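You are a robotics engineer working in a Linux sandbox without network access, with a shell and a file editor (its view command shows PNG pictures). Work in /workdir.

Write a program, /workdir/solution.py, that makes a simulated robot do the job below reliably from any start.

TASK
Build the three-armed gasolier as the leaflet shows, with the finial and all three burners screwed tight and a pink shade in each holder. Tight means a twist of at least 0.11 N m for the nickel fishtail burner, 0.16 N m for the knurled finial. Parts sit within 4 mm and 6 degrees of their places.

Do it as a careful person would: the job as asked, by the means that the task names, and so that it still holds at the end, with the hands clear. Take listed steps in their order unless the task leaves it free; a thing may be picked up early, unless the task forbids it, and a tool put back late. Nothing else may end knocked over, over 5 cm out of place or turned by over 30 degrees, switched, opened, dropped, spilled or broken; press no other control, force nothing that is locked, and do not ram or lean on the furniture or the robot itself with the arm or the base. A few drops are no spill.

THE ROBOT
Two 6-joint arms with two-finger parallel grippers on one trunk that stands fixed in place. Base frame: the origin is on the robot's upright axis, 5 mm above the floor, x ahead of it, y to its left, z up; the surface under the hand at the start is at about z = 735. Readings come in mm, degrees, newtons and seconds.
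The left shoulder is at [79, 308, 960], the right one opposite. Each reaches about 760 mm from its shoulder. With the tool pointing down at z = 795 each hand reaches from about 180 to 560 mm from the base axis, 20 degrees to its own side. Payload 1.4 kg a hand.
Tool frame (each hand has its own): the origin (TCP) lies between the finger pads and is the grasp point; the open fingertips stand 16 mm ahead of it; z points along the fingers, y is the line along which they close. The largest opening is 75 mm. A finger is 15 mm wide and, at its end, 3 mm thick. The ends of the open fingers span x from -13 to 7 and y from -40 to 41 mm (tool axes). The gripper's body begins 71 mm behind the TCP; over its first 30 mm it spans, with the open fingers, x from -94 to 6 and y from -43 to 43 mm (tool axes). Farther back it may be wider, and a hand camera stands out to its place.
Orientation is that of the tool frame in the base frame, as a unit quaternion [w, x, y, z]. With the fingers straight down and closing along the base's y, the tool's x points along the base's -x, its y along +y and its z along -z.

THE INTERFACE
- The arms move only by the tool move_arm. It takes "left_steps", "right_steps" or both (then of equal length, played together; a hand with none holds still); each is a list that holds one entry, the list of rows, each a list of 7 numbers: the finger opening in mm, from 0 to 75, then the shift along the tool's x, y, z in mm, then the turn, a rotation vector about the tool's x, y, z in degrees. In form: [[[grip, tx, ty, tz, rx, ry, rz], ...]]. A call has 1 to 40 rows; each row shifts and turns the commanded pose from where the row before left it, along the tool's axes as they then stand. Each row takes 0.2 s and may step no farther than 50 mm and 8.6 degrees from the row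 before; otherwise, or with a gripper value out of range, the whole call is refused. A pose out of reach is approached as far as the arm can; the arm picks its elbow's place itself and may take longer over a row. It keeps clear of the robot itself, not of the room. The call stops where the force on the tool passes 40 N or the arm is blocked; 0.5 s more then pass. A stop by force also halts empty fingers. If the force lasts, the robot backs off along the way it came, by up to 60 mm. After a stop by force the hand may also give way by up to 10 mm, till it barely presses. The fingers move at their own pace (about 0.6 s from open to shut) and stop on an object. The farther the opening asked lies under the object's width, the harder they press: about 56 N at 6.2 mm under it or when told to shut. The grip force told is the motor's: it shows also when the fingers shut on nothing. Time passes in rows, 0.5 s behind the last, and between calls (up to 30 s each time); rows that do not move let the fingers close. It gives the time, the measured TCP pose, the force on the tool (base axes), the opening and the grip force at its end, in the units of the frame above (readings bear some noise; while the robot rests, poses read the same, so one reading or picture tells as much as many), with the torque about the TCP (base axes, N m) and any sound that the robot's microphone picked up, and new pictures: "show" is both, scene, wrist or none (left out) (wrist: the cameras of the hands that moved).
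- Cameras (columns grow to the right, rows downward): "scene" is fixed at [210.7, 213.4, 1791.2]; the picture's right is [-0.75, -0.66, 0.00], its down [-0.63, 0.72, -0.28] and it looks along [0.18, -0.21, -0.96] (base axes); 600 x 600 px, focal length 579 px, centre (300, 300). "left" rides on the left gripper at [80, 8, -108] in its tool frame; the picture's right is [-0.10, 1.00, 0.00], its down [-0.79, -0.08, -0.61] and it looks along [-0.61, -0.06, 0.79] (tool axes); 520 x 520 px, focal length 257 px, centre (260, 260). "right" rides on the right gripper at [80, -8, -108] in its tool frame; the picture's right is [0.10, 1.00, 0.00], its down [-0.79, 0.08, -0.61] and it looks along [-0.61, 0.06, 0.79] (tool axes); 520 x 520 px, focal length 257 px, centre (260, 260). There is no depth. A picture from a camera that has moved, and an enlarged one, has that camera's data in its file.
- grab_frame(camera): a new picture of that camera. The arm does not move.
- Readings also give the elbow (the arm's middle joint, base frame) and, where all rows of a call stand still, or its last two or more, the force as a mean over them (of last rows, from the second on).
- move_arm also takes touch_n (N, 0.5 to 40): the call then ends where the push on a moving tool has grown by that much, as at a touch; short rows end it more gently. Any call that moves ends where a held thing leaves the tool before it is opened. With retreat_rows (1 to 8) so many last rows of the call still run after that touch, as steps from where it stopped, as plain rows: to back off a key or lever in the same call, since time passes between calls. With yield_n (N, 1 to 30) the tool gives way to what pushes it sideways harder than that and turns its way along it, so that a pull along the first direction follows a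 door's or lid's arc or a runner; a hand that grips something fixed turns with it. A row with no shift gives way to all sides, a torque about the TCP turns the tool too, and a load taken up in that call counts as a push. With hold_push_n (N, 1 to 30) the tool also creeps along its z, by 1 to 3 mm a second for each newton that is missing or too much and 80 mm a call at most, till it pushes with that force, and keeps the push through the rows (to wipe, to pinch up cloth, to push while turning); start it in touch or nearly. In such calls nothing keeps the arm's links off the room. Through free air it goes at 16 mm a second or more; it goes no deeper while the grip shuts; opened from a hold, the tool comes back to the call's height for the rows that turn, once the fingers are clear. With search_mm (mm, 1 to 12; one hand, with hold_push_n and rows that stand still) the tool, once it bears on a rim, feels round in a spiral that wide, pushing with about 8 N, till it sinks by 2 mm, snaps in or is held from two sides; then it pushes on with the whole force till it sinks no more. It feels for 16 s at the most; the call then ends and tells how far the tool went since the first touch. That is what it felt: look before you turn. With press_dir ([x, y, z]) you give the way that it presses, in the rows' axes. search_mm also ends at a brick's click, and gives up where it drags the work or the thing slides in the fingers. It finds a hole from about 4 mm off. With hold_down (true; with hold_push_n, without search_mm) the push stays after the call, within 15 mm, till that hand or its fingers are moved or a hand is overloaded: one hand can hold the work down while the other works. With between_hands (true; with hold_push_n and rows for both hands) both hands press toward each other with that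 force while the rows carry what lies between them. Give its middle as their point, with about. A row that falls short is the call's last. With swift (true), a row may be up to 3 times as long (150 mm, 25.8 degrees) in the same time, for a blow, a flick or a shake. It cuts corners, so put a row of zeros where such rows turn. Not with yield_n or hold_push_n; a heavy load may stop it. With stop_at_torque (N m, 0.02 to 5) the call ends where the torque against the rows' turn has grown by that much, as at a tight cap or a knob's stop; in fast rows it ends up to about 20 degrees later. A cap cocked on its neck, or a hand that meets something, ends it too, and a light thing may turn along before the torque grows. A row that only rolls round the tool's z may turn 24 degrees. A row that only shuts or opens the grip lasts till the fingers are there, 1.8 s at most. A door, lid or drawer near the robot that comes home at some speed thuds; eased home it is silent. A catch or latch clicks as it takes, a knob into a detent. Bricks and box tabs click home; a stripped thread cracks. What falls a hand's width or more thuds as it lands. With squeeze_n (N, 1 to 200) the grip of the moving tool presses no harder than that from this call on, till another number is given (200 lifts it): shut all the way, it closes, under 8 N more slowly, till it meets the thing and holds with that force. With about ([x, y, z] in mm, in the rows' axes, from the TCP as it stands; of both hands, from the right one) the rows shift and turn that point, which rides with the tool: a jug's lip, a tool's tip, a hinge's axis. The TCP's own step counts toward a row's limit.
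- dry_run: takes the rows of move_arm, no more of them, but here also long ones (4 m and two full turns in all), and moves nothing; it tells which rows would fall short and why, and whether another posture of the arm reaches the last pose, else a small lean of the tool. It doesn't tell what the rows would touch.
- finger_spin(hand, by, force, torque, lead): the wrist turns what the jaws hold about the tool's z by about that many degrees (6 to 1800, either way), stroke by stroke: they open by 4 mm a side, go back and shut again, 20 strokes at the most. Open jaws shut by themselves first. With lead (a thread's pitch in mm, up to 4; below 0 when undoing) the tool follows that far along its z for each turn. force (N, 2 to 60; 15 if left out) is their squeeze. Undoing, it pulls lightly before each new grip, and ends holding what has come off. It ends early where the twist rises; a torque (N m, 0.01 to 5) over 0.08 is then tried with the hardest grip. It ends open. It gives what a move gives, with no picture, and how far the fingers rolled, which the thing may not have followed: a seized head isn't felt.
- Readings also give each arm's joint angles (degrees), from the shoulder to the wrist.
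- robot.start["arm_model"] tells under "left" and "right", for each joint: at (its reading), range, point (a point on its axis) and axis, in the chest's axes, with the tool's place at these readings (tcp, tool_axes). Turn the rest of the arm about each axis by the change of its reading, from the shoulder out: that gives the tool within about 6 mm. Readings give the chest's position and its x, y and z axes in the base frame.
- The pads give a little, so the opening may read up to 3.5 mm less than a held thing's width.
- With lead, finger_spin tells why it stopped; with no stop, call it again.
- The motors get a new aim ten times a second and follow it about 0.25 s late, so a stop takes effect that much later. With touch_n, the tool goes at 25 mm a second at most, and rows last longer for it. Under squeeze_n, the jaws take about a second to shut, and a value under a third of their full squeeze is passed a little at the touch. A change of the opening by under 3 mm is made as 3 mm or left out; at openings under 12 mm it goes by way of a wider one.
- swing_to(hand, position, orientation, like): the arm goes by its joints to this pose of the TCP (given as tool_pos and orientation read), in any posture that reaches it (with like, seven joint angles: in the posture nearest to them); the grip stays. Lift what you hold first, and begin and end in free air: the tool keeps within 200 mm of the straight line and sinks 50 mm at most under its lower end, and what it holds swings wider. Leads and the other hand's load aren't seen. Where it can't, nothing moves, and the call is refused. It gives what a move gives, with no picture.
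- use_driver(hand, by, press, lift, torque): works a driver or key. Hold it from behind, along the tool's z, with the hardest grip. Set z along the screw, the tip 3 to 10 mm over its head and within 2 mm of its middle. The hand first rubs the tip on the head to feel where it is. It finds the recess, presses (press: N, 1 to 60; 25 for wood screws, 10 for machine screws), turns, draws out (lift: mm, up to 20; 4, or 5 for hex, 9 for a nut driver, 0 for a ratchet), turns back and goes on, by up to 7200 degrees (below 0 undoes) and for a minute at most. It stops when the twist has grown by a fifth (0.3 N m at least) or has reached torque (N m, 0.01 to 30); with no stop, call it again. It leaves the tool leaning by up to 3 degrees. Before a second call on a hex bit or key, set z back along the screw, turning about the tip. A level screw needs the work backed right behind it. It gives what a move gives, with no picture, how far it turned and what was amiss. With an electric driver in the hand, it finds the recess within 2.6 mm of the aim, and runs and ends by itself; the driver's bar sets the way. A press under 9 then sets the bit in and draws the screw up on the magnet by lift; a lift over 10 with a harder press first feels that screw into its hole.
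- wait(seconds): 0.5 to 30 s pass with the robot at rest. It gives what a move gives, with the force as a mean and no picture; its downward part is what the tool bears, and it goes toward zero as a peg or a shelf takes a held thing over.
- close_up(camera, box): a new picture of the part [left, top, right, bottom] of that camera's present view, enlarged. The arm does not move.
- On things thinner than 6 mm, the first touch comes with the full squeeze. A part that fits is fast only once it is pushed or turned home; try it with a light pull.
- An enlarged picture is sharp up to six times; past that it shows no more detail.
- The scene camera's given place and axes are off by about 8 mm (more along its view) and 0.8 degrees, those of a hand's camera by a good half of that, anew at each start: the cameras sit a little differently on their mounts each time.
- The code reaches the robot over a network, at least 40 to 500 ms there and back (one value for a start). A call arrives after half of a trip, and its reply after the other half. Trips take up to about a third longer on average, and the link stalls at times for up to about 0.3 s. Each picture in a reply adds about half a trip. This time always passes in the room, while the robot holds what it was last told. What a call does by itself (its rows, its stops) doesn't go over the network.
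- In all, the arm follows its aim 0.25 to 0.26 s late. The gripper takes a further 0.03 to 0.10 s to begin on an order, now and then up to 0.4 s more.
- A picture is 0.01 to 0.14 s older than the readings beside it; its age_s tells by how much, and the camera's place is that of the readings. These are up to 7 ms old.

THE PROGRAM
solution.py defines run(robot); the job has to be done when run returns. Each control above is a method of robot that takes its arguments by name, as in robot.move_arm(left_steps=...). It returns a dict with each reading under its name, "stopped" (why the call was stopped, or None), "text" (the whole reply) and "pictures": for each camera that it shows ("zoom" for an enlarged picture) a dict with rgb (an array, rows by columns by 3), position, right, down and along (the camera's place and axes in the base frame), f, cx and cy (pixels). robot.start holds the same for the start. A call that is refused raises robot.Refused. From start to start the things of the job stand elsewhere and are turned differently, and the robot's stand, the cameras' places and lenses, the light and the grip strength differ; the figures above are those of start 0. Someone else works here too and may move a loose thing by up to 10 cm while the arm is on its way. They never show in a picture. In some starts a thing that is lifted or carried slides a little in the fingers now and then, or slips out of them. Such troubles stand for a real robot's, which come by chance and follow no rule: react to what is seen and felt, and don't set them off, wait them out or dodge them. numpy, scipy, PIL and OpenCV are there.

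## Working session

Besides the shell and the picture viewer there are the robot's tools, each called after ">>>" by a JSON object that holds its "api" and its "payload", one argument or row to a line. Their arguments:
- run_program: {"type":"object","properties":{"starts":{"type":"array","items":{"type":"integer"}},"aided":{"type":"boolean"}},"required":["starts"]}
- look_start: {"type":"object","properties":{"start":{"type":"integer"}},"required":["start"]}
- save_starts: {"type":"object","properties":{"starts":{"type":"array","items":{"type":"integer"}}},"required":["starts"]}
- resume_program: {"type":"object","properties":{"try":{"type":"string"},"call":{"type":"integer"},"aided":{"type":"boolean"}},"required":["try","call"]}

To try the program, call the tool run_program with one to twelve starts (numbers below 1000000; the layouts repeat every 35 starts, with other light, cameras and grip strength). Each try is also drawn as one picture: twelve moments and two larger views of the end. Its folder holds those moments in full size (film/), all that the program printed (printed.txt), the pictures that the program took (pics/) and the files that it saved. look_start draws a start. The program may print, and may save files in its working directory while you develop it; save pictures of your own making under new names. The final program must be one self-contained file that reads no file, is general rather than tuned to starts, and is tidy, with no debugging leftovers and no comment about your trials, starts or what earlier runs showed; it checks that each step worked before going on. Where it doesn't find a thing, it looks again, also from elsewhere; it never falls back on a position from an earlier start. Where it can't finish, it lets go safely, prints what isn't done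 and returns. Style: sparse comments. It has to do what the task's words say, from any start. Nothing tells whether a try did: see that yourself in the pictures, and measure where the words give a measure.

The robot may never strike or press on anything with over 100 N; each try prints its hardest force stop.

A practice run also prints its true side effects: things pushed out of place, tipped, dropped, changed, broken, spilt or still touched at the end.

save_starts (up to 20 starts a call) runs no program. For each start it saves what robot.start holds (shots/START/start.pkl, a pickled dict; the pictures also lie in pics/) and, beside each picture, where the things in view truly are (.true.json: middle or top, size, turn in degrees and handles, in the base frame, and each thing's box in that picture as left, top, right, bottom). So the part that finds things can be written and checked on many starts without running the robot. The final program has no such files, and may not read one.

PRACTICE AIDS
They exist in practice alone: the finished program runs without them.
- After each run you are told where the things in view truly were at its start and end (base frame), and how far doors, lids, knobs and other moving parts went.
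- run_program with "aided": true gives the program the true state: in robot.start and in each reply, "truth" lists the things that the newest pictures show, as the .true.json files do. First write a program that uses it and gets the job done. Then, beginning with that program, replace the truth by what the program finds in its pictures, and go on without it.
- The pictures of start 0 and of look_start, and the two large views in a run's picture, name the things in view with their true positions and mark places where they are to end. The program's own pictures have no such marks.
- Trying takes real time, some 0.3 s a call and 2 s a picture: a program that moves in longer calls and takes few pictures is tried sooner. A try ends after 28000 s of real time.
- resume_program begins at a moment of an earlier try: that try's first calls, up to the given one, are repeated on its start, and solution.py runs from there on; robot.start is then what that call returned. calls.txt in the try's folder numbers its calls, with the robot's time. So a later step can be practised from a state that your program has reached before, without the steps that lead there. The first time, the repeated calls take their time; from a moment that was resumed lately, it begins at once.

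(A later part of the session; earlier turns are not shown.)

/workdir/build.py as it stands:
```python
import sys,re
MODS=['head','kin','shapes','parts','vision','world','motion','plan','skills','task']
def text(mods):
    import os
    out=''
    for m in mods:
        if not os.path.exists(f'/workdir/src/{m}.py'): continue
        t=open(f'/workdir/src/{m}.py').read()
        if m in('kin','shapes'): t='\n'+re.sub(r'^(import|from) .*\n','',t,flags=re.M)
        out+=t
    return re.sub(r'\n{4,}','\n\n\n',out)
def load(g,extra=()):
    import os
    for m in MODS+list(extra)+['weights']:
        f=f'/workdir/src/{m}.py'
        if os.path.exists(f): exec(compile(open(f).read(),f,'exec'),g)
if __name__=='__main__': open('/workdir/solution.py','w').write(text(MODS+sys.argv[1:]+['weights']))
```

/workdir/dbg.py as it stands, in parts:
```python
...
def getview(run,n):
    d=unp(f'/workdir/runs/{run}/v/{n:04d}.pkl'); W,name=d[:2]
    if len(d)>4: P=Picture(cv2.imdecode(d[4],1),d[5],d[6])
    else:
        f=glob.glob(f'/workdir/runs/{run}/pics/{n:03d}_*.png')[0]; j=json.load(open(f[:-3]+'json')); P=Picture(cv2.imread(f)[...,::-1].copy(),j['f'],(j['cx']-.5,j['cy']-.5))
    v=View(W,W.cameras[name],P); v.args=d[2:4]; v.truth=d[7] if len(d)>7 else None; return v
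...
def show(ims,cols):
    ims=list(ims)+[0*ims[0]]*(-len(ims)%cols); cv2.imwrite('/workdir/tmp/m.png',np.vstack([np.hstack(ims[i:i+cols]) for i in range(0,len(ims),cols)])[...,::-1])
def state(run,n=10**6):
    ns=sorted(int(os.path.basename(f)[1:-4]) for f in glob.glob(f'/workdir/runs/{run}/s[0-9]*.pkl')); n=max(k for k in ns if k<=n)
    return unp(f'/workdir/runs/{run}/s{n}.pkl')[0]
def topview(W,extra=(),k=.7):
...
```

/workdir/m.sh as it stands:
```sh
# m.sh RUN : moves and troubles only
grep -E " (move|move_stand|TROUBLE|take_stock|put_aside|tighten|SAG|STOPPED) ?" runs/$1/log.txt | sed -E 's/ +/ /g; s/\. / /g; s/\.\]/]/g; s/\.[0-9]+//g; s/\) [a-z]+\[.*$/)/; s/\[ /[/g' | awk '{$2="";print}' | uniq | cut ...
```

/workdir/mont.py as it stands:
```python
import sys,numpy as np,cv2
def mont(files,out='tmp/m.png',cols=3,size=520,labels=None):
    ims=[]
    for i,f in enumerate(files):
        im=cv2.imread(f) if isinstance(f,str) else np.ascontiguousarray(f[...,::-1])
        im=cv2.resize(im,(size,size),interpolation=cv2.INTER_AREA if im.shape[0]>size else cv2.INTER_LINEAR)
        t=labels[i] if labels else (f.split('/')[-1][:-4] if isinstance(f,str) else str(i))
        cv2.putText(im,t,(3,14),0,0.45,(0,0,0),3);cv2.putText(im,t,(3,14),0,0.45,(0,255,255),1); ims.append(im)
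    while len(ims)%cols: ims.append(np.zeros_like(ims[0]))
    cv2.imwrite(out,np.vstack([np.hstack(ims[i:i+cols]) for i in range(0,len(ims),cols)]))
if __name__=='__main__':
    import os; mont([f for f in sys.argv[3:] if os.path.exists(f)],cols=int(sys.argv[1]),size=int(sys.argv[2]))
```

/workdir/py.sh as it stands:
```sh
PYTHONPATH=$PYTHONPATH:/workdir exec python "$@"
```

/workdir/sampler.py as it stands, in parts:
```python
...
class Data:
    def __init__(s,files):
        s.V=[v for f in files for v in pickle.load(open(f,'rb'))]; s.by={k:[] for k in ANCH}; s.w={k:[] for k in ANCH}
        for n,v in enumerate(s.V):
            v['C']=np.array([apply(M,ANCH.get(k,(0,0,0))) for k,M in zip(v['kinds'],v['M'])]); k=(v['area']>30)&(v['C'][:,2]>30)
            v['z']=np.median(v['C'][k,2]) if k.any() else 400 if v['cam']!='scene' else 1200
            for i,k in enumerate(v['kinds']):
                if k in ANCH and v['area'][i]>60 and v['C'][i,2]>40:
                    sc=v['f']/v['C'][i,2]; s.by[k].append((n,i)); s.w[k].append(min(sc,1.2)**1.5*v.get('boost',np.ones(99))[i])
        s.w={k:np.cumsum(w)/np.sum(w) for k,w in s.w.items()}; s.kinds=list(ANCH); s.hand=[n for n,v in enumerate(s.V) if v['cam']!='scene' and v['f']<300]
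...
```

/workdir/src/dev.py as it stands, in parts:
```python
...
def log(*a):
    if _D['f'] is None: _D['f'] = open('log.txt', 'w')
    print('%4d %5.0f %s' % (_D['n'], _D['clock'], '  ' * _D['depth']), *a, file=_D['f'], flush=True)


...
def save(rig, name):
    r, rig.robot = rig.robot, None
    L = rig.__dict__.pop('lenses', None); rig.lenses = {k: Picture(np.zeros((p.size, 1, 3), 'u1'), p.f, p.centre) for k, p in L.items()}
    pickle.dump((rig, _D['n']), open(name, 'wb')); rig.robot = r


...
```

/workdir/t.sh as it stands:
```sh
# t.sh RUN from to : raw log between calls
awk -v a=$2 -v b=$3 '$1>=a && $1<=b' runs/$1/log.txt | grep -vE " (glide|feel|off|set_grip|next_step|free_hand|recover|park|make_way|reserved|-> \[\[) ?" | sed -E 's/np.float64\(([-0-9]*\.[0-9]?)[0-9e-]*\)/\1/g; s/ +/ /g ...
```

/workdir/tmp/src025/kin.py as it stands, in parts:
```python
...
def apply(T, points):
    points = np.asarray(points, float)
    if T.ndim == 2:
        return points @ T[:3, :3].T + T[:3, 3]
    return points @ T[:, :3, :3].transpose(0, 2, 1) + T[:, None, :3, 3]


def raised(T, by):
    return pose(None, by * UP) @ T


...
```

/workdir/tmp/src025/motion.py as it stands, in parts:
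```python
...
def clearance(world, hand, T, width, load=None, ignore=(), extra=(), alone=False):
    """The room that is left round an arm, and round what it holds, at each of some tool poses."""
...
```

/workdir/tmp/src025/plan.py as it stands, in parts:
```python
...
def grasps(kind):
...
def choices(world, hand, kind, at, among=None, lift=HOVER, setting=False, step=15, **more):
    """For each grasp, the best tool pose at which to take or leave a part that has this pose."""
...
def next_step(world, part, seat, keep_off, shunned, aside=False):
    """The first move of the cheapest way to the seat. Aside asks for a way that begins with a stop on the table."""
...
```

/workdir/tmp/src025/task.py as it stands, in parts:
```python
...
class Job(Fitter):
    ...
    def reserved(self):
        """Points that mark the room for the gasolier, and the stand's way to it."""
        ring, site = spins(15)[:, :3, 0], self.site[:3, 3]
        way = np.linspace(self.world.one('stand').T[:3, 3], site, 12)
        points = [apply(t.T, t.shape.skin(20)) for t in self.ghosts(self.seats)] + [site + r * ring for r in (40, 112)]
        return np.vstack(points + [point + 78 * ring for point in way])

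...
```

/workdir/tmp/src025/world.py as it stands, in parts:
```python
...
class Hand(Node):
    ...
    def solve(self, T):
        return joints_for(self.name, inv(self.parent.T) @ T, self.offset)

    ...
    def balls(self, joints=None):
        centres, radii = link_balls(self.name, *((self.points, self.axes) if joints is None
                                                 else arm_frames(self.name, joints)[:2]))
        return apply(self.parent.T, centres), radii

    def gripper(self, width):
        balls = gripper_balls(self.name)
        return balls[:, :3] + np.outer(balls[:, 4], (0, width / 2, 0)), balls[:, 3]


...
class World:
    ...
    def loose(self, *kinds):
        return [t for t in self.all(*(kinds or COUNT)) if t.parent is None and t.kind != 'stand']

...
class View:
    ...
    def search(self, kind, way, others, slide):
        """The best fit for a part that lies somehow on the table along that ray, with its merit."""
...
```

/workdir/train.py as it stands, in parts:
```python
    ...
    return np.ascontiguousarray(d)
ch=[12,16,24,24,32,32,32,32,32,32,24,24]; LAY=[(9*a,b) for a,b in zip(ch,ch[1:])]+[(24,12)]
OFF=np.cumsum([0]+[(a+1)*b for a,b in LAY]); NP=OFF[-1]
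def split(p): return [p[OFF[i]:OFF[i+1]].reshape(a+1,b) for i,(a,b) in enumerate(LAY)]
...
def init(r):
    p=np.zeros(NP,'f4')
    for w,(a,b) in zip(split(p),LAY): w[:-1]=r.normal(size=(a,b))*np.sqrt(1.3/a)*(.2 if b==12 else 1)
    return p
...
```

>>> {"api": "resume_program", "payload": {
  "try": "025_start156",
  "call": 574,
  "aided": true
}}

```text
start 156: the program ran to its end; ended at 1190 s after 7 calls; force stops 0; side effects: none; picture: runs/026_start156/film.png
truly, at the start (base frame, mm): gasolier stand middle [440.0, 148.0, 809.0], turned -94.0 degrees; scroll arm middle [305.0, 447.0, 776.0], turned -94.0 degrees; pierced glass holder middle [213.0, -204.0, 759.0], turned 123.0 degrees; pink tulip shade middle [414.0, -71.0, 785.0], turned -92.0 degrees; scroll arm middle [375.0, 443.0, 776.0], turned -94.0 degrees; pierced glass holder middle [312.0, 154.0, 749.0], turned 83.0 degrees; pink tulip shade middle [547.0, -135.0, 776.0], turned 176.0 degrees; scroll arm middle [489.0, 278.0, 773.0], turned 108.0 degrees; pierced glass holder middle [291.0, -242.0, 759.0], turned -76.0 degrees; pink tulip shade middle [390.0, -223.0, 785.0], turned -3.0 degrees; bronze hub cover middle [545.0, 475.0, 758.0], turned 17.0 degrees; nickel fishtail burner middle [284.0, -307.0, 751.0], turned -49.0 degrees; nickel fishtail burner middle [347.0, -131.0, 770.0], turned -94.0 degrees; nickel fishtail burner middle [354.0, 40.0, 751.0], turned -141.0 degrees; knurled finial middle [562.0, 356.0, 754.0], turned 47.0 degrees; gasolier glass parts board middle [362.0, -132.0, 746.0], turned -94.0 degrees
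truly, at the end (base frame, mm): gasolier stand middle [367.0, 215.0, 809.0], turned -93.0 degrees; scroll arm middle [322.0, 161.0, 837.0], turned -123.0 degrees; pierced glass holder middle [310.0, 310.0, 859.0], turned -164.0 degrees; pink tulip shade middle [414.0, -71.0, 785.0], turned -92.0 degrees; scroll arm middle [328.0, 274.0, 837.0], turned 117.0 degrees; pierced glass holder middle [462.0, 205.0, 859.0], turned 156.0 degrees; pink tulip shade middle [547.0, -135.0, 776.0], turned 176.0 degrees; scroll arm middle [421.0, 210.0, 837.0], turned -6.0 degrees; pierced glass holder middle [300.0, 127.0, 858.0], turned 142.0 degrees; pink tulip shade middle [390.0, -223.0, 785.0], turned -3.0 degrees; bronze hub cover middle [357.0, 215.0, 857.0], turned 75.0 degrees; nickel fishtail burner middle [284.0, -307.0, 751.0], turned -49.0 degrees; nickel fishtail burner middle [347.0, -131.0, 770.0], turned -94.0 degrees; nickel fishtail burner middle [462.0, 205.0, 873.0], turned -133.0 degrees; knurled finial middle [357.0, 216.0, 881.0], turned -170.0 degrees; gasolier glass parts board middle [362.0, -132.0, 746.0], turned -94.0 degrees
[[  13.   48.   51.   83.   89.    8.]
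 [  18.   50.   50.   83.   89.   -5.]
 [  25.   52.   48.   82.   89.  -21.]
 [  31.   54.   47.   81.   89.  -36.]
 [  38.   56.   45.   80.   89.  -52.]
 [  45.   58.   44.   79.   89.  -68.]
 [  52.   60.   43.   78.   89.  -84.]
 [  58.   62.   41.   78.   89.  -99.]
 [  61.   63.   46.   72.   89. -106.]]
DRY left hand would fall short: row 24, 25 (row 24: the arm would meet the other arm; short by 9.0 mm and 1.0 degrees; no clear posture reaches the last pose from here; it does with the tool turned by [4.0, -14.0, 0.0] degrees about the base axes)
['clock: 1186.1', 'left hand out of reach, approached as far as the arm can: row 24 (row 24: the arm would meet the other arm; short by 11.0 mm and 2.0 degrees)', "left joints allow a turn about the tool's z of: [10.0, 0.0]"] [60.1, 60.2, 0.0, 41.2, 77.4, 90.1, -101.0] [  8.   -3.7 -31.3  -0.7   0.   -2.7]
[[  60.   62.   41.   77.   90. -103.]
 [  60.   60.   46.   72.   88. -106.]
 [  61.   64.   46.   71.   90. -104.]
 [  60.   62.   49.   69.   88. -106.]
 [  61.   64.   47.   70.   90. -105.]]
DRY left hand would fall short: row 5, 7 (row 5: the arm would meet the other arm; short by 4.0 mm and 0.0 degrees; no clear posture reaches the last pose from here; it does with the tool turned by [5.0, -14.0, 0.0] degrees about the base axes)
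['clock: 1189.7', 'left hand out of reach, approached as far as the arm can: row 7 (row 7: the arm would meet the other arm; short by 8.0 mm and 1.0 degrees)', "left joints allow a turn about the tool's z of: [10.0, 0.0]"] [60.0, 60.0, 0.0, 42.7, 76.3, 90.0, -100.8] [  7.7  -5.2 -37.2  -0.2  -0.1  -2.7]
```

```bash
cd /workdir && cat > tmp/a.py <<'E'
from dbg import *
ims=[]
for run,n in (('025_start141',930),('025_start156',578)):
  W=getview(run,n).world; L,R=W.hands.values()
  def B(h): c,r=h.gripper(h.width); b,rb=h.balls(); return np.vstack([apply(h.T,c),b]),np.r_[r,rb]
  (a,ra),(b,rb)=B(L),B(R); D=cdist(a,b)-ra[:,None]-rb; i,j=np.unravel_index(D.argmin(),D.shape); print(D.min(),i,j,len(a),a[i],b[j],ra[i],rb[j],R.q)
  ims.append(topview(W,k=.5))
show(ims,2)
E
sh py.sh tmp/a.py
```

```text
-4.689764022681257 114 38 116 [ 426.21 -164.92 1002.18] [ 413.26 -206.31  996.26] 43.0 5.4660975609756095 [ -7.79  18.8  102.41  54.11  36.1  -29.5 ]
-5.058211892107954 114 62 116 [ 350.43 -192.84 1019.48] [ 360.5  -238.93 1009.34] 43.0 10.31 [ -7.33  17.7   97.03  65.33  47.02 -32.6 ]
```

View /workdir/tmp/m.png

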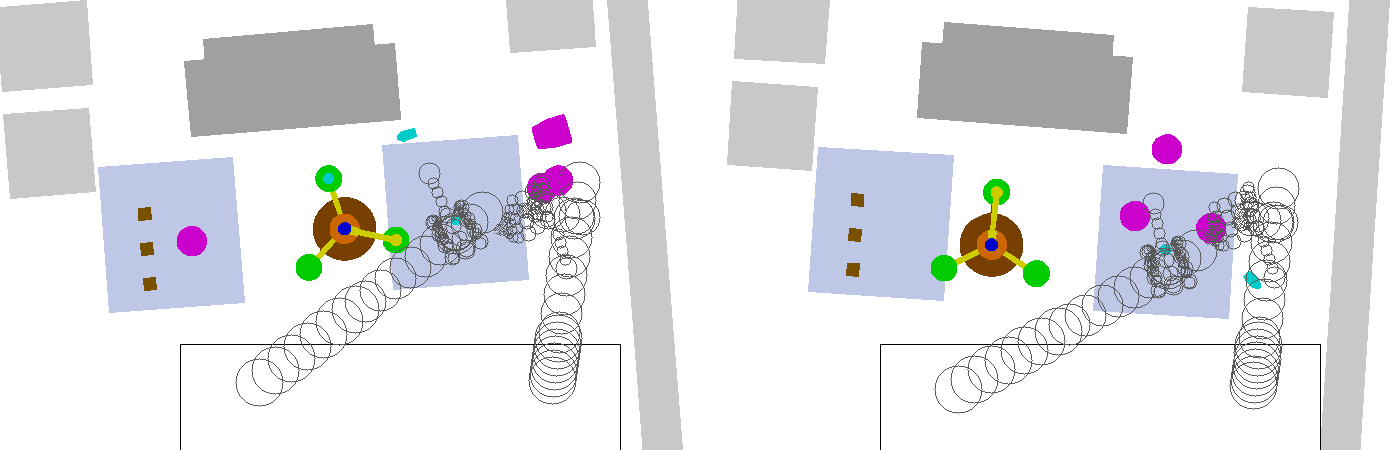

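```bash
cd /workdir && cat > stats.py <<'E'
import sys,re,glob,collections
ins=collections.defaultdict(list); sd=collections.defaultdict(list); tr=collections.Counter()
for f in sorted(sum([glob.glob(f'runs/{a}*/log.txt') for a in sys.argv[1:]],[])):
    cur=None; last=None
    for l in open(f):
        m=re.search(r' (move) (\w+)\[.*?(left|right) g\((-?\d+),(\d+).*(True|False)',l)
        if m: cur=[m[2],abs(int(m[4])),0,'']; (ins if m[6]=='True' else sd)[m[2]].append(cur)
        elif ' peck ' in l and cur: cur[2]+=1
        elif ' tighten ' in l: cur=None
        elif 'TROUBLE' in l:
            k=l.split()[0],l.split('TROUBLE')[1].strip()
            if k!=last: tr[k[1][:50]]+=1
            last=k
            if cur: cur[3]='!'; cur=None
for k,v in ins.items(): print('INS',k,' '.join('%d:%d%s'%tuple(c[1:]) for c in sorted(v) if c[1]>25 or c[2]!=1 or c[3]),'| clean',sum(c[1]<=25 and c[2]==1 and not c[3] for c in v))
for k,v in sd.items(): print('SET',k,' '.join('%d%s'%(c[1],c[3]) for c in sorted(v)))
print(dict(tr))
E
python stats.py 024 025; sh t.sh 025_start144 70 84; sh t.sh 025_start144 536 548; cat tmp/l1.txt tmp/l2.txt
```

```text
INS arm 10:0! 20:9! 30:0! 50:1 | clean 28
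INS cover 0:0! | clean 9
INS finial 40:0! 40:1 50:0! 50:0! 50:1 50:1 60:0! 60:1 60:1 70:1 70:3 70:9! | clean 2
INS holder 0:0! 0:0! 10:0! 10:0! 10:0! 10:0! 10:0! 20:0! 20:0! 20:0! 30:0! 30:1 30:1 30:1 30:1 30:1 40:0! 40:1 40:1 40:1 40:1 40:1 50:0! 50:1 | clean 16
INS burner 0:0! 0:0! 0:0! 10:0! 30:0! 30:0! 30:1 40:0! 50:0! 50:0! 50:0! 50:0! 60:0! 60:1 60:1 70:0! 70:1 70:1 70:1 70:1 70:1 70:1 70:1 70:1 70:1 70:1 70:1 | clean 7
INS shade 30:0! 30:1 30:1 40:1 40:1 40:1 40:1 50:1 50:1 60:1 | clean 9
SET shade 0 0 0 0 0 0 10 50 90 90 90
SET arm 0 0 0 0 30! 40! 100
SET holder 0 0 0 10 10 10! 20
SET finial 50 90 90 100 100 110 110 110
SET burner 0 0 0! 0! 0! 0! 30! 40! 50 50! 60! 60! 70 80 80 90 90 110! 110! 110! 110! 110! 110! 110! 110! 110! 110! 110! 110! 110! 120
SET cover 10
{'the arm does not go on': 1, 'the arm is not where it was': 11, 'the cover has moved': 1, 'the finial does not run down its thread': 1, 'stopped in row 17 (left hand): the held thing left': 1, 'no clear way for the right hand': 2, 'out of reach': 4, 'the arm was not gripped': 2, 'no room to leave the arm': 1, 'the finial has moved': 4, 'the finial does not go on': 1, 'the finial is not where it was': 1, 'stopped in row 20 (left hand): the held thing left': 1, 'the left arm fell short': 2, 'the burner has moved': 11, 'the burner is not where it was': 3, 'stopped in row 6 (left hand): the held thing left ': 2, 'stopped in row 18 (left hand): the held thing left': 2, 'stopped in row 15 (left hand): the held thing left': 1, 'no room to leave the burner': 1, 'no room to grip the holder': 1, 'no room to grip the burner': 2, 'the shade has moved': 1, 'no clear way for the left hand': 4, 'stopped in row 29 (left hand): the held thing left': 1}
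70  right x4.5 0.2s sta hol
71  scene x7.8 0.1s hol
71  -> True
74  left x2.3 0.1s hol
76  left x2.3 0.1s hol
77  rise left
78  STOPPED stopped in row 6 (left hand): the held thing left the tool; the commanded pose is now the measured one
78  aim_afresh left
79  TROUBLE stopped in row 6 (left hand): the held thing left the tool; the commanded pose is now the measured one
80  lose holder[330 38 767]
81  rise left
83  left x1.0 1.2s hol bur sha hol(28) hol(7) sha bur+new
83  prepare
83  -> (left g(-10,57,0.0) [468.5 141.6 844.8]/0 True 4.61)
83  -> (left g(0,51,0.0) [319.3 -44.3 742.4]/0 False 8.36)
83  move holder[331 43 740] (left g(0,51,0.0) [319.3 -44.3 742.4]/0 False 8.36)
83  pick left holder[331 43 740] g(0,51,0.0)
83  take left holder[331 43 740] g(0,51,0.0) (0.60 [331.9 45.6 752.2]/11 71.00)
83  reach_for left holder[331 43 740] [331.9 45.6 752.2]/11 71.00
83  travel left [331.9 45.6 792.2]/11 71.00
84  check_on left holder[331 43 740]
536  left x2.3 0.1s bur
537  rise left
539  left x2.3 0.1s bur
540  right x3.8 0.1s bur sha
540  insert left burner[ 382 -110 790] burner[312 231 846]
540  carry left burner[ 382 -110 790] [311.6 230.6 846.4]/1 34.85 burner[312 231 846]
540  travel left [312.2 230.5 914.3]/1
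541  STOPPED stopped in row 6 (left hand): the held thing left the tool; the commanded pose is now the measured one
541  aim_afresh left
542  TROUBLE stopped in row 6 (left hand): the held thing left the tool; the commanded pose is now the measured one
543  lose burner[353 -67 905]
544  rise left
544  TROUBLE out of reach
544  rise left
544  TROUBLE out of reach
544  rise left
544  TROUBLE out of reach
544  rise left
544  TROUBLE out of reach
544  -> (right g(-80,20,0.0) [ 376.3 -260.3 743 ]/88 False 12.31)
544  move burner[ 572 -203 743] (right g(-80,20,0.0) [ 376.3 -260.3 743 ]/88 False 12.31) burner[312 231 846]
544  pick right burner[ 572 -203 743] g(-80,20,0.0)
544  take right burner[ 572 -203 743] g(-80,20,0.0) (0.92 [ 569.2 -199.4 752.9]/9 39.70)
544  reach_for right burner[ 572 -203 743] [ 569.2 -199.4 752.9]/9 39.70
544  face left [365.1 139.8 851.2] 348.01 <function Rig.park.<locals>.cost at 0x7f6a1e561ee0> 170
544  travel left [253.1 442 936.7]/55 75
545  travel right [ 569.2 -199.4 792.9]/9 39.70
546  check_on right burner[ 572 -203 743]
547  right x1.0 0.2s bur
548  right x2.7 0.2s bur
548  -> True
025_start141 693 515 [2991. 1144. 4619.    0.]
025_start146 388 287 [1468.  581. 2803.    0.]
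025_start156 378 282 [1282.  493. 2948.    0.]
025_start166 387 275 [1503.  522. 2622.    0.]
024_start4 114 92 [386.  52. 994.   0.]
025_start144 521 396 [2075.  731. 3576.    0.]
025_start152 462 335 [1884.  810. 3101.    0.]
025_start159 343 241 [1176.  482. 2439.    0.]
025_start173 470 333 [1900.  848. 2969.    0.]
024_start0 555 433 [2004.  579. 4491.    0.]
```

```bash
cd /workdir && du -sh data; python sampler.py data/r025_start141.pkl data/r025_start152.pkl; ls tmp/*train* tmp/*.log 2>/dev/null; history | tail -1
```

```text
663M	data
{'stand': 537, 'arm': 1211, 'holder': 790, 'cover': 394, 'burner': 677, 'finial': 336, 'shade': 643}
0.004900527000427246
tmp/train_a.txt
```

View /workdir/tmp/m.png

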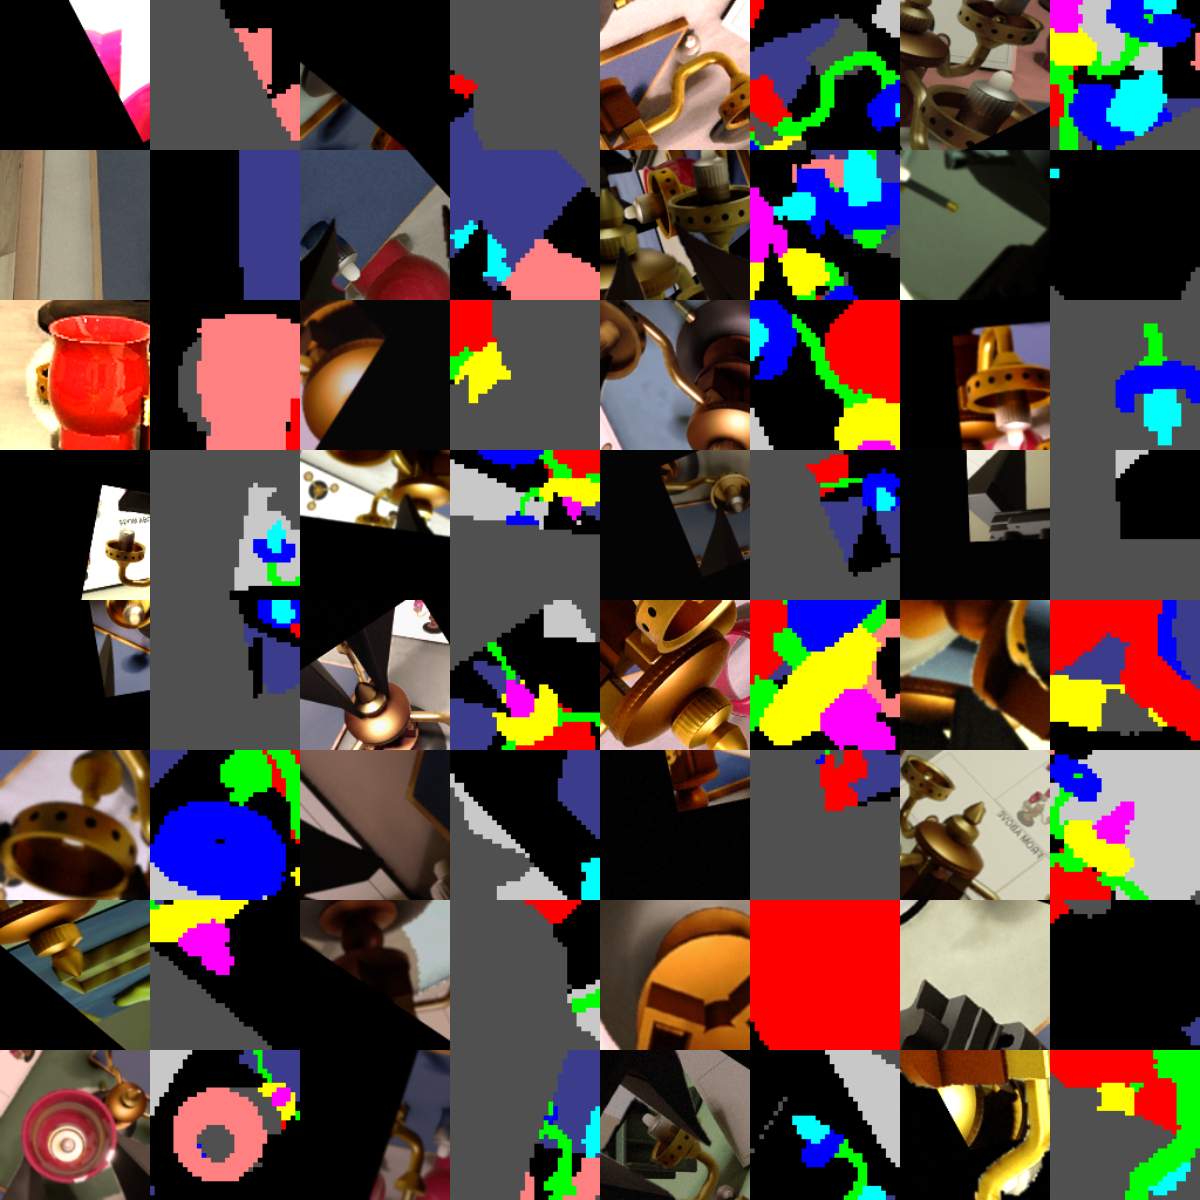

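```bash
cd /workdir && tail -4 tmp/train_a.txt; python -c "
from train import *
p=np.load('nets/a_full.npy'); s=np.load('nets/a_steps.npy'); print(NP,[round(float(b/(w[:-1].std()*min(1,(w.size/9000)**.7))),2) for w,b in zip(split(p),s)])"; free -m | head -2
```

```text
18000 3167 [13.376  0.381  0.733  0.47   0.339  0.549  0.657  0.519] [14.029  0.368  0.765  0.456  0.436  0.572  0.687  0.566]
20000 3406 [13.14   0.374  0.728  0.465  0.332  0.546  0.653  0.517] [13.512  0.344  0.765  0.455  0.443  0.576  0.67   0.562]
22000 3634 [12.526  0.367  0.72   0.464  0.328  0.543  0.648  0.515] [12.572  0.35   0.751  0.458  0.424  0.572  0.668  0.566]
24000 3864 [12.258  0.363  0.716  0.457  0.32   0.542  0.645  0.512] [12.391  0.345  0.754  0.452  0.421  0.57   0.667  0.566]
76060 [0.0, 0.0, 0.0, 0.0, 0.0, 0.0, 0.0, 0.0, 0.0, 0.0, 0.0, 0.0]
               total        used        free      shared  buff/cache   available
Mem:            3984         407        2925          13         912        3577
```

```bash
cd /workdir && cp train.py train0.py && cp src/weights.py tmp/weights_a.py && sed -i 's/ch=\[12,16,24,24,32,32,32,32,32,32,24,24\]/ch=[12,16,32,32,48,48,48,48,48,48,32,32]/; s/+\[(24,12)\]/+[(32,12)]/' train.py && sed -i "s/v.get('boost',np.ones(99))\[i\]/v.get('boost',np.full(99,2.))[i]/" sampler.py && python - <<'E'
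import train0,train,numpy as np
r=np.random.default_rng(0); p=train.init(r)
for w,o in zip(train.split(p),train0.split(np.load('nets/a_full.npy'))):
    k=9 if len(o)>30 else 1; A=w[:-1].reshape(k,-1,w.shape[1]); B=o[:-1].reshape(k,-1,o.shape[1])
    A*=B.std()/A.std()*.8; A[:,B.shape[1]:,:B.shape[2]]*=.05; A[:,:B.shape[1],:B.shape[2]]=B; w[-1,:o.shape[1]]=o[-1]
np.save('nets/b0.npy',p); print(len(p))
E
VAL=c116,start156 nohup python train.py nets/b 36000 0.002 nets/b0.npy > tmp/train_b.txt 2>&1 &
sleep 60; cat tmp/train_b.txt; head -2 tmp/train_a.txt; cat ed.py
```

```text
156924
100 16 [28.579  0.515  0.746  0.631  0.636  0.655  0.747  0.548] [17.169  0.428  0.698  0.573  0.658  0.65   0.736  0.528]
100 13 [109.65    0.775   0.867   0.891   0.916   1.04    0.899   0.893] [56.501  0.704  1.029  0.772  0.942  0.819  0.803  0.688]
2000 229 [29.73   0.569  0.833  0.661  0.519  0.627  0.745  0.572] [22.725  0.488  0.85   0.554  0.57   0.603  0.763  0.618]
def sub(f,a,b):
    f='/workdir/src/%s.py'%f; t=open(f).read(); assert t.count(a)==1,(f,a,t.count(a)); open(f,'w').write(t.replace(a,b))
def between(f,a,b,new):
    f='/workdir/src/%s.py'%f; t=open(f).read(); assert t.count(a)==1,(f,a,t.count(a)); i=t.index(a); j=t.index(b,i+len(a)) if b else len(t); open(f,'w').write(t[:i]+new+t[j:])
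```

```bash
cd /workdir && sh m.sh 025_start159 | tail -22; grep -h -B3 "no clear way for the right" runs/02[45]*/log.txt | grep -E "travel|face" | cut -c1-100; cat > tmp/a.py <<'E'
from dbg import *
g=state('025_start159'); W=g.world; seat=next(s for s in g.seats if not s.done); p=W.loose('burner')[0]
t0=time.process_time(); st=next_step(W,p,seat,g.reserved(),[]); print(time.process_time()-t0,st.hand.name,st.grasp.angle,st.grasp.width,st.cost,p.T)
for h in g.hands:
    c=choices(W,h,'burner',p.T); print(h.name,[(a.angle,a.width,round(b.cost,1)) for a,b in zip(grasps('burner'),c) if b.cost<99])
T=choices(W,st.hand,'burner',p.T,[st.grasp])[0].T; print(st.hand.solve(raised(T,40)),st.hand.joints,clearance(W,st.hand,raised(T,40)[None],40),clearance(W,st.hand,raised(T,40)[None],40,alone=True))
show([topview(W,[(st.hand,T)],k=.6)],1)
E
sh py.sh tmp/a.py
```

```text
681  move burner[247 -216 746] (left g(110,20,2) [283 6 754]/88 False 20)
681  TROUBLE no clear way for the left hand
681  take_stock
690  move burner[247 -216 746] (left g(110,20,2) [282 15 754]/88 False 22)
690  TROUBLE no clear way for the left hand
690  move burner[247 -216 746] (left g(110,20,2) [282 15 754]/88 False 24)
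690  TROUBLE no clear way for the left hand
690  move burner[247 -216 746] (left g(110,20,2) [282 15 754]/88 False 25)
690  TROUBLE no clear way for the left hand
690  move burner[247 -216 746] (left g(110,20,2) [282 15 754]/88 False 27)
690  TROUBLE no clear way for the left hand
690  move burner[247 -216 746] (left g(110,20,2) [282 15 754]/88 False 28)
690  TROUBLE no clear way for the left hand
690  move burner[247 -216 746] (left g(110,20,2) [282 15 754]/88 False 30)
690  TROUBLE no clear way for the left hand
690  take_stock
699  move burner[247 -216 746] (left g(110,20,2) [282 15 754]/88 False 32)
699  TROUBLE no clear way for the left hand
699  move burner[247 -216 746] (left g(110,20,2) [282 15 754]/88 False 33)
699  TROUBLE no clear way for the left hand
699  move burner[247 -216 746] (left g(110,20,2) [282 15 754]/88 False 35)
699  TROUBLE no clear way for the left hand
 746  1543            travel right [ 459.5 -343.8  992.3]/58 75
 746  1543            travel right [ 459.5 -343.8  992.3]/58 75
 877  1816            travel left [280.4 333.6 966.5]/54 75
 878  1821          travel right [384.2  83.9 795.9]/20 71.00
1.7818620159999998 left 110 19.7 17.153779769229164 [[   0.01    0.93    0.37  240.48]
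 [  -0.      0.37   -0.93 -198.47]
 [  -1.      0.01    0.    745.68]
 [   0.      0.      0.      1.  ]]
left [(110, 19.7, np.float64(3.7))]
right []
(array([70.28, 63.08, 49.19, 48.05, 89.69,  2.52]), np.float64(11.713158833062)) [-57.78  39.09  79.63  79.42  47.88 -31.42] [6.36] [6.36]
```

View /workdir/tmp/m.png

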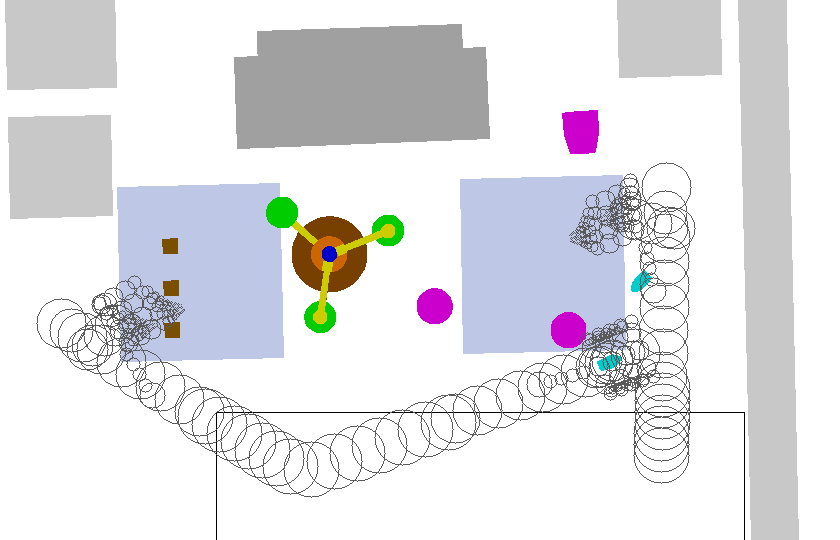

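```bash
cd /workdir && grep -B2 "STOPPED" runs/02[45]*/log.txt | sed -E 's/ +/ /g; s/runs.//; s/.log.txt//' | cut -c1-110 | grep -v "^--" | paste - - - | awk -F'\t' '{print $2, "|", substr($3,30,30)}'; for r in 146 159; do grep -m1 -B12 "no room to grip" runs/025_start$r/log.txt | sed -E 's/ +/ /g' | cut -c1-120|grep -vE "travel|face|park|make_way"; done; for r in 141 144; do grep -m1 -B12 "no room to leave" runs/025_start$r/log.txt | sed -E 's/ +/ /g' | cut -c1-120| grep -vE "glide|feel"; done
```

```text
024_start0- 565 1227 roll left finial[355. -32. 857.] [354.9 -31.8 878. ]/0 230.00 | stopped in row 17 (left hand):
025_start141- 693 1335 roll left finial[395. 113. 862.] [394.8 112.7 880.8]/0 230.00 weight=-0.00 | D stopped in row 20 (left hand
025_start144- 77 126 glide left [330.6 39.7 798.6]/6 0.50 speed=4 rows=1 weight=0.00 | stopped in row 6 (left hand): 
025_start144- 399 780 roll left finial[367. 141. 855.] [367.5 140.8 874.6]/0 240.00 weight=-0.00 |  stopped in row 18 (left hand)
025_start144- 540 1015 travel left [312.2 230.5 914.3]/1 | D stopped in row 6 (left hand)
025_start144- 671 1333 roll left burner[314. 232. 846.] [313.8 232.1 877.7]/1 230.00 weight=-0.00 | D stopped in row 15 (left hand
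025_start166- 377 732 roll left finial[376. 163. 867.] [375.7 163.1 886.4]/0 240.00 weight=-0.00 |  stopped in row 18 (left hand)
025_start166- 745 1482 roll left burner[350. 61. 858.] [350.3 60.4 890.8]/1 230.00 weight=-0.00 | D stopped in row 29 (left hand
 442 885 pick right holder[ 599. -302. 744.] g(50,51,1.5)
 442 885 take right holder[ 599. -302. 744.] g(50,51,1.5) (1.99 [ 589.6 -299. 756.1]/50 71.00)
 442 885 reach_for right holder[ 599. -302. 744.] [ 589.6 -299. 756.1]/50 71.00
 443 891 check_on right holder[ 599. -302. 744.]
 444 891 . right x1.0 0.4s sha hol(7)
 445 891 . right x2.1 0.2s hol
 446 891 . left x6.1 0.3s arm cov hol sha hol fin
 447 891 . scene x8.5 0.1s sha hol
 447 891 -> True
 447 891 TROUBLE no room to grip the holder
 674 1276 take right burner[ 247. -215. 746.] g(-60,20,0.0) (2.22 [ 250.3 -222.6 754.9]/30 27.70)
 674 1276 reach_for right burner[ 247. -215. 746.] [ 250.3 -222.6 754.9]/30 27.70
 676 1288 check_on right burner[ 247. -215. 746.]
 677 1288 . right x1.0 0.6s sta arm cov hol sha hol bur sha arm fin arm
 678 1288 . right x2.7 0.1s bur sha
 679 1288 . scene x6.6 0.1s bur sha
 679 1288 -> True
 679 1288 TROUBLE no room to grip the burner
 213 354 . left x2.6 0.1s arm
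 214 354 . scene x5.6 0.1s arm
 214 354 set_down left arm[627. 505. 792.] [502.9 319.9 740. ]/3
 214 354 carry left arm[627. 505. 792.] [502.9 319.9 740. ]/3
 214 354 travel left [500.6 347.6 822. ]/31
 215 359 -> (0.69 [500.6 347.6 782. ]/31 28.70)
 216 359 . left x1.2 0.7s sta arm cov hol bur sha
 217 359 . left x2.6 0.4s sta arm hol bur
 218 359 . right x6.1 0.3s arm arm cov
 219 359 . scene x5.6 0.1s arm cov sha
 219 359 TROUBLE no room to leave the arm
 849 1675 . right x2.3 0.1s bur
 851 1678 . right x2.3 0.1s bur
 851 1678 set_grip right 0 squeeze_n=200
 852 1679 rise right
 854 1682 . right x2.3 0.1s bur
 855 1682 . left x6.1 0.3s arm cov sha sha fin bur
 856 1682 . scene x7.8 0.2s hol sha bur fin bur
 856 1682 insert right burner[ 593. -314. 774.] burner[471. 139. 846.]
 856 1682 carry right burner[ 593. -314. 774.] [471.3 138.7 846.1]/1 34.85 burner[471. 139. 846.]
 856 1682 TROUBLE no room to leave the burner
```

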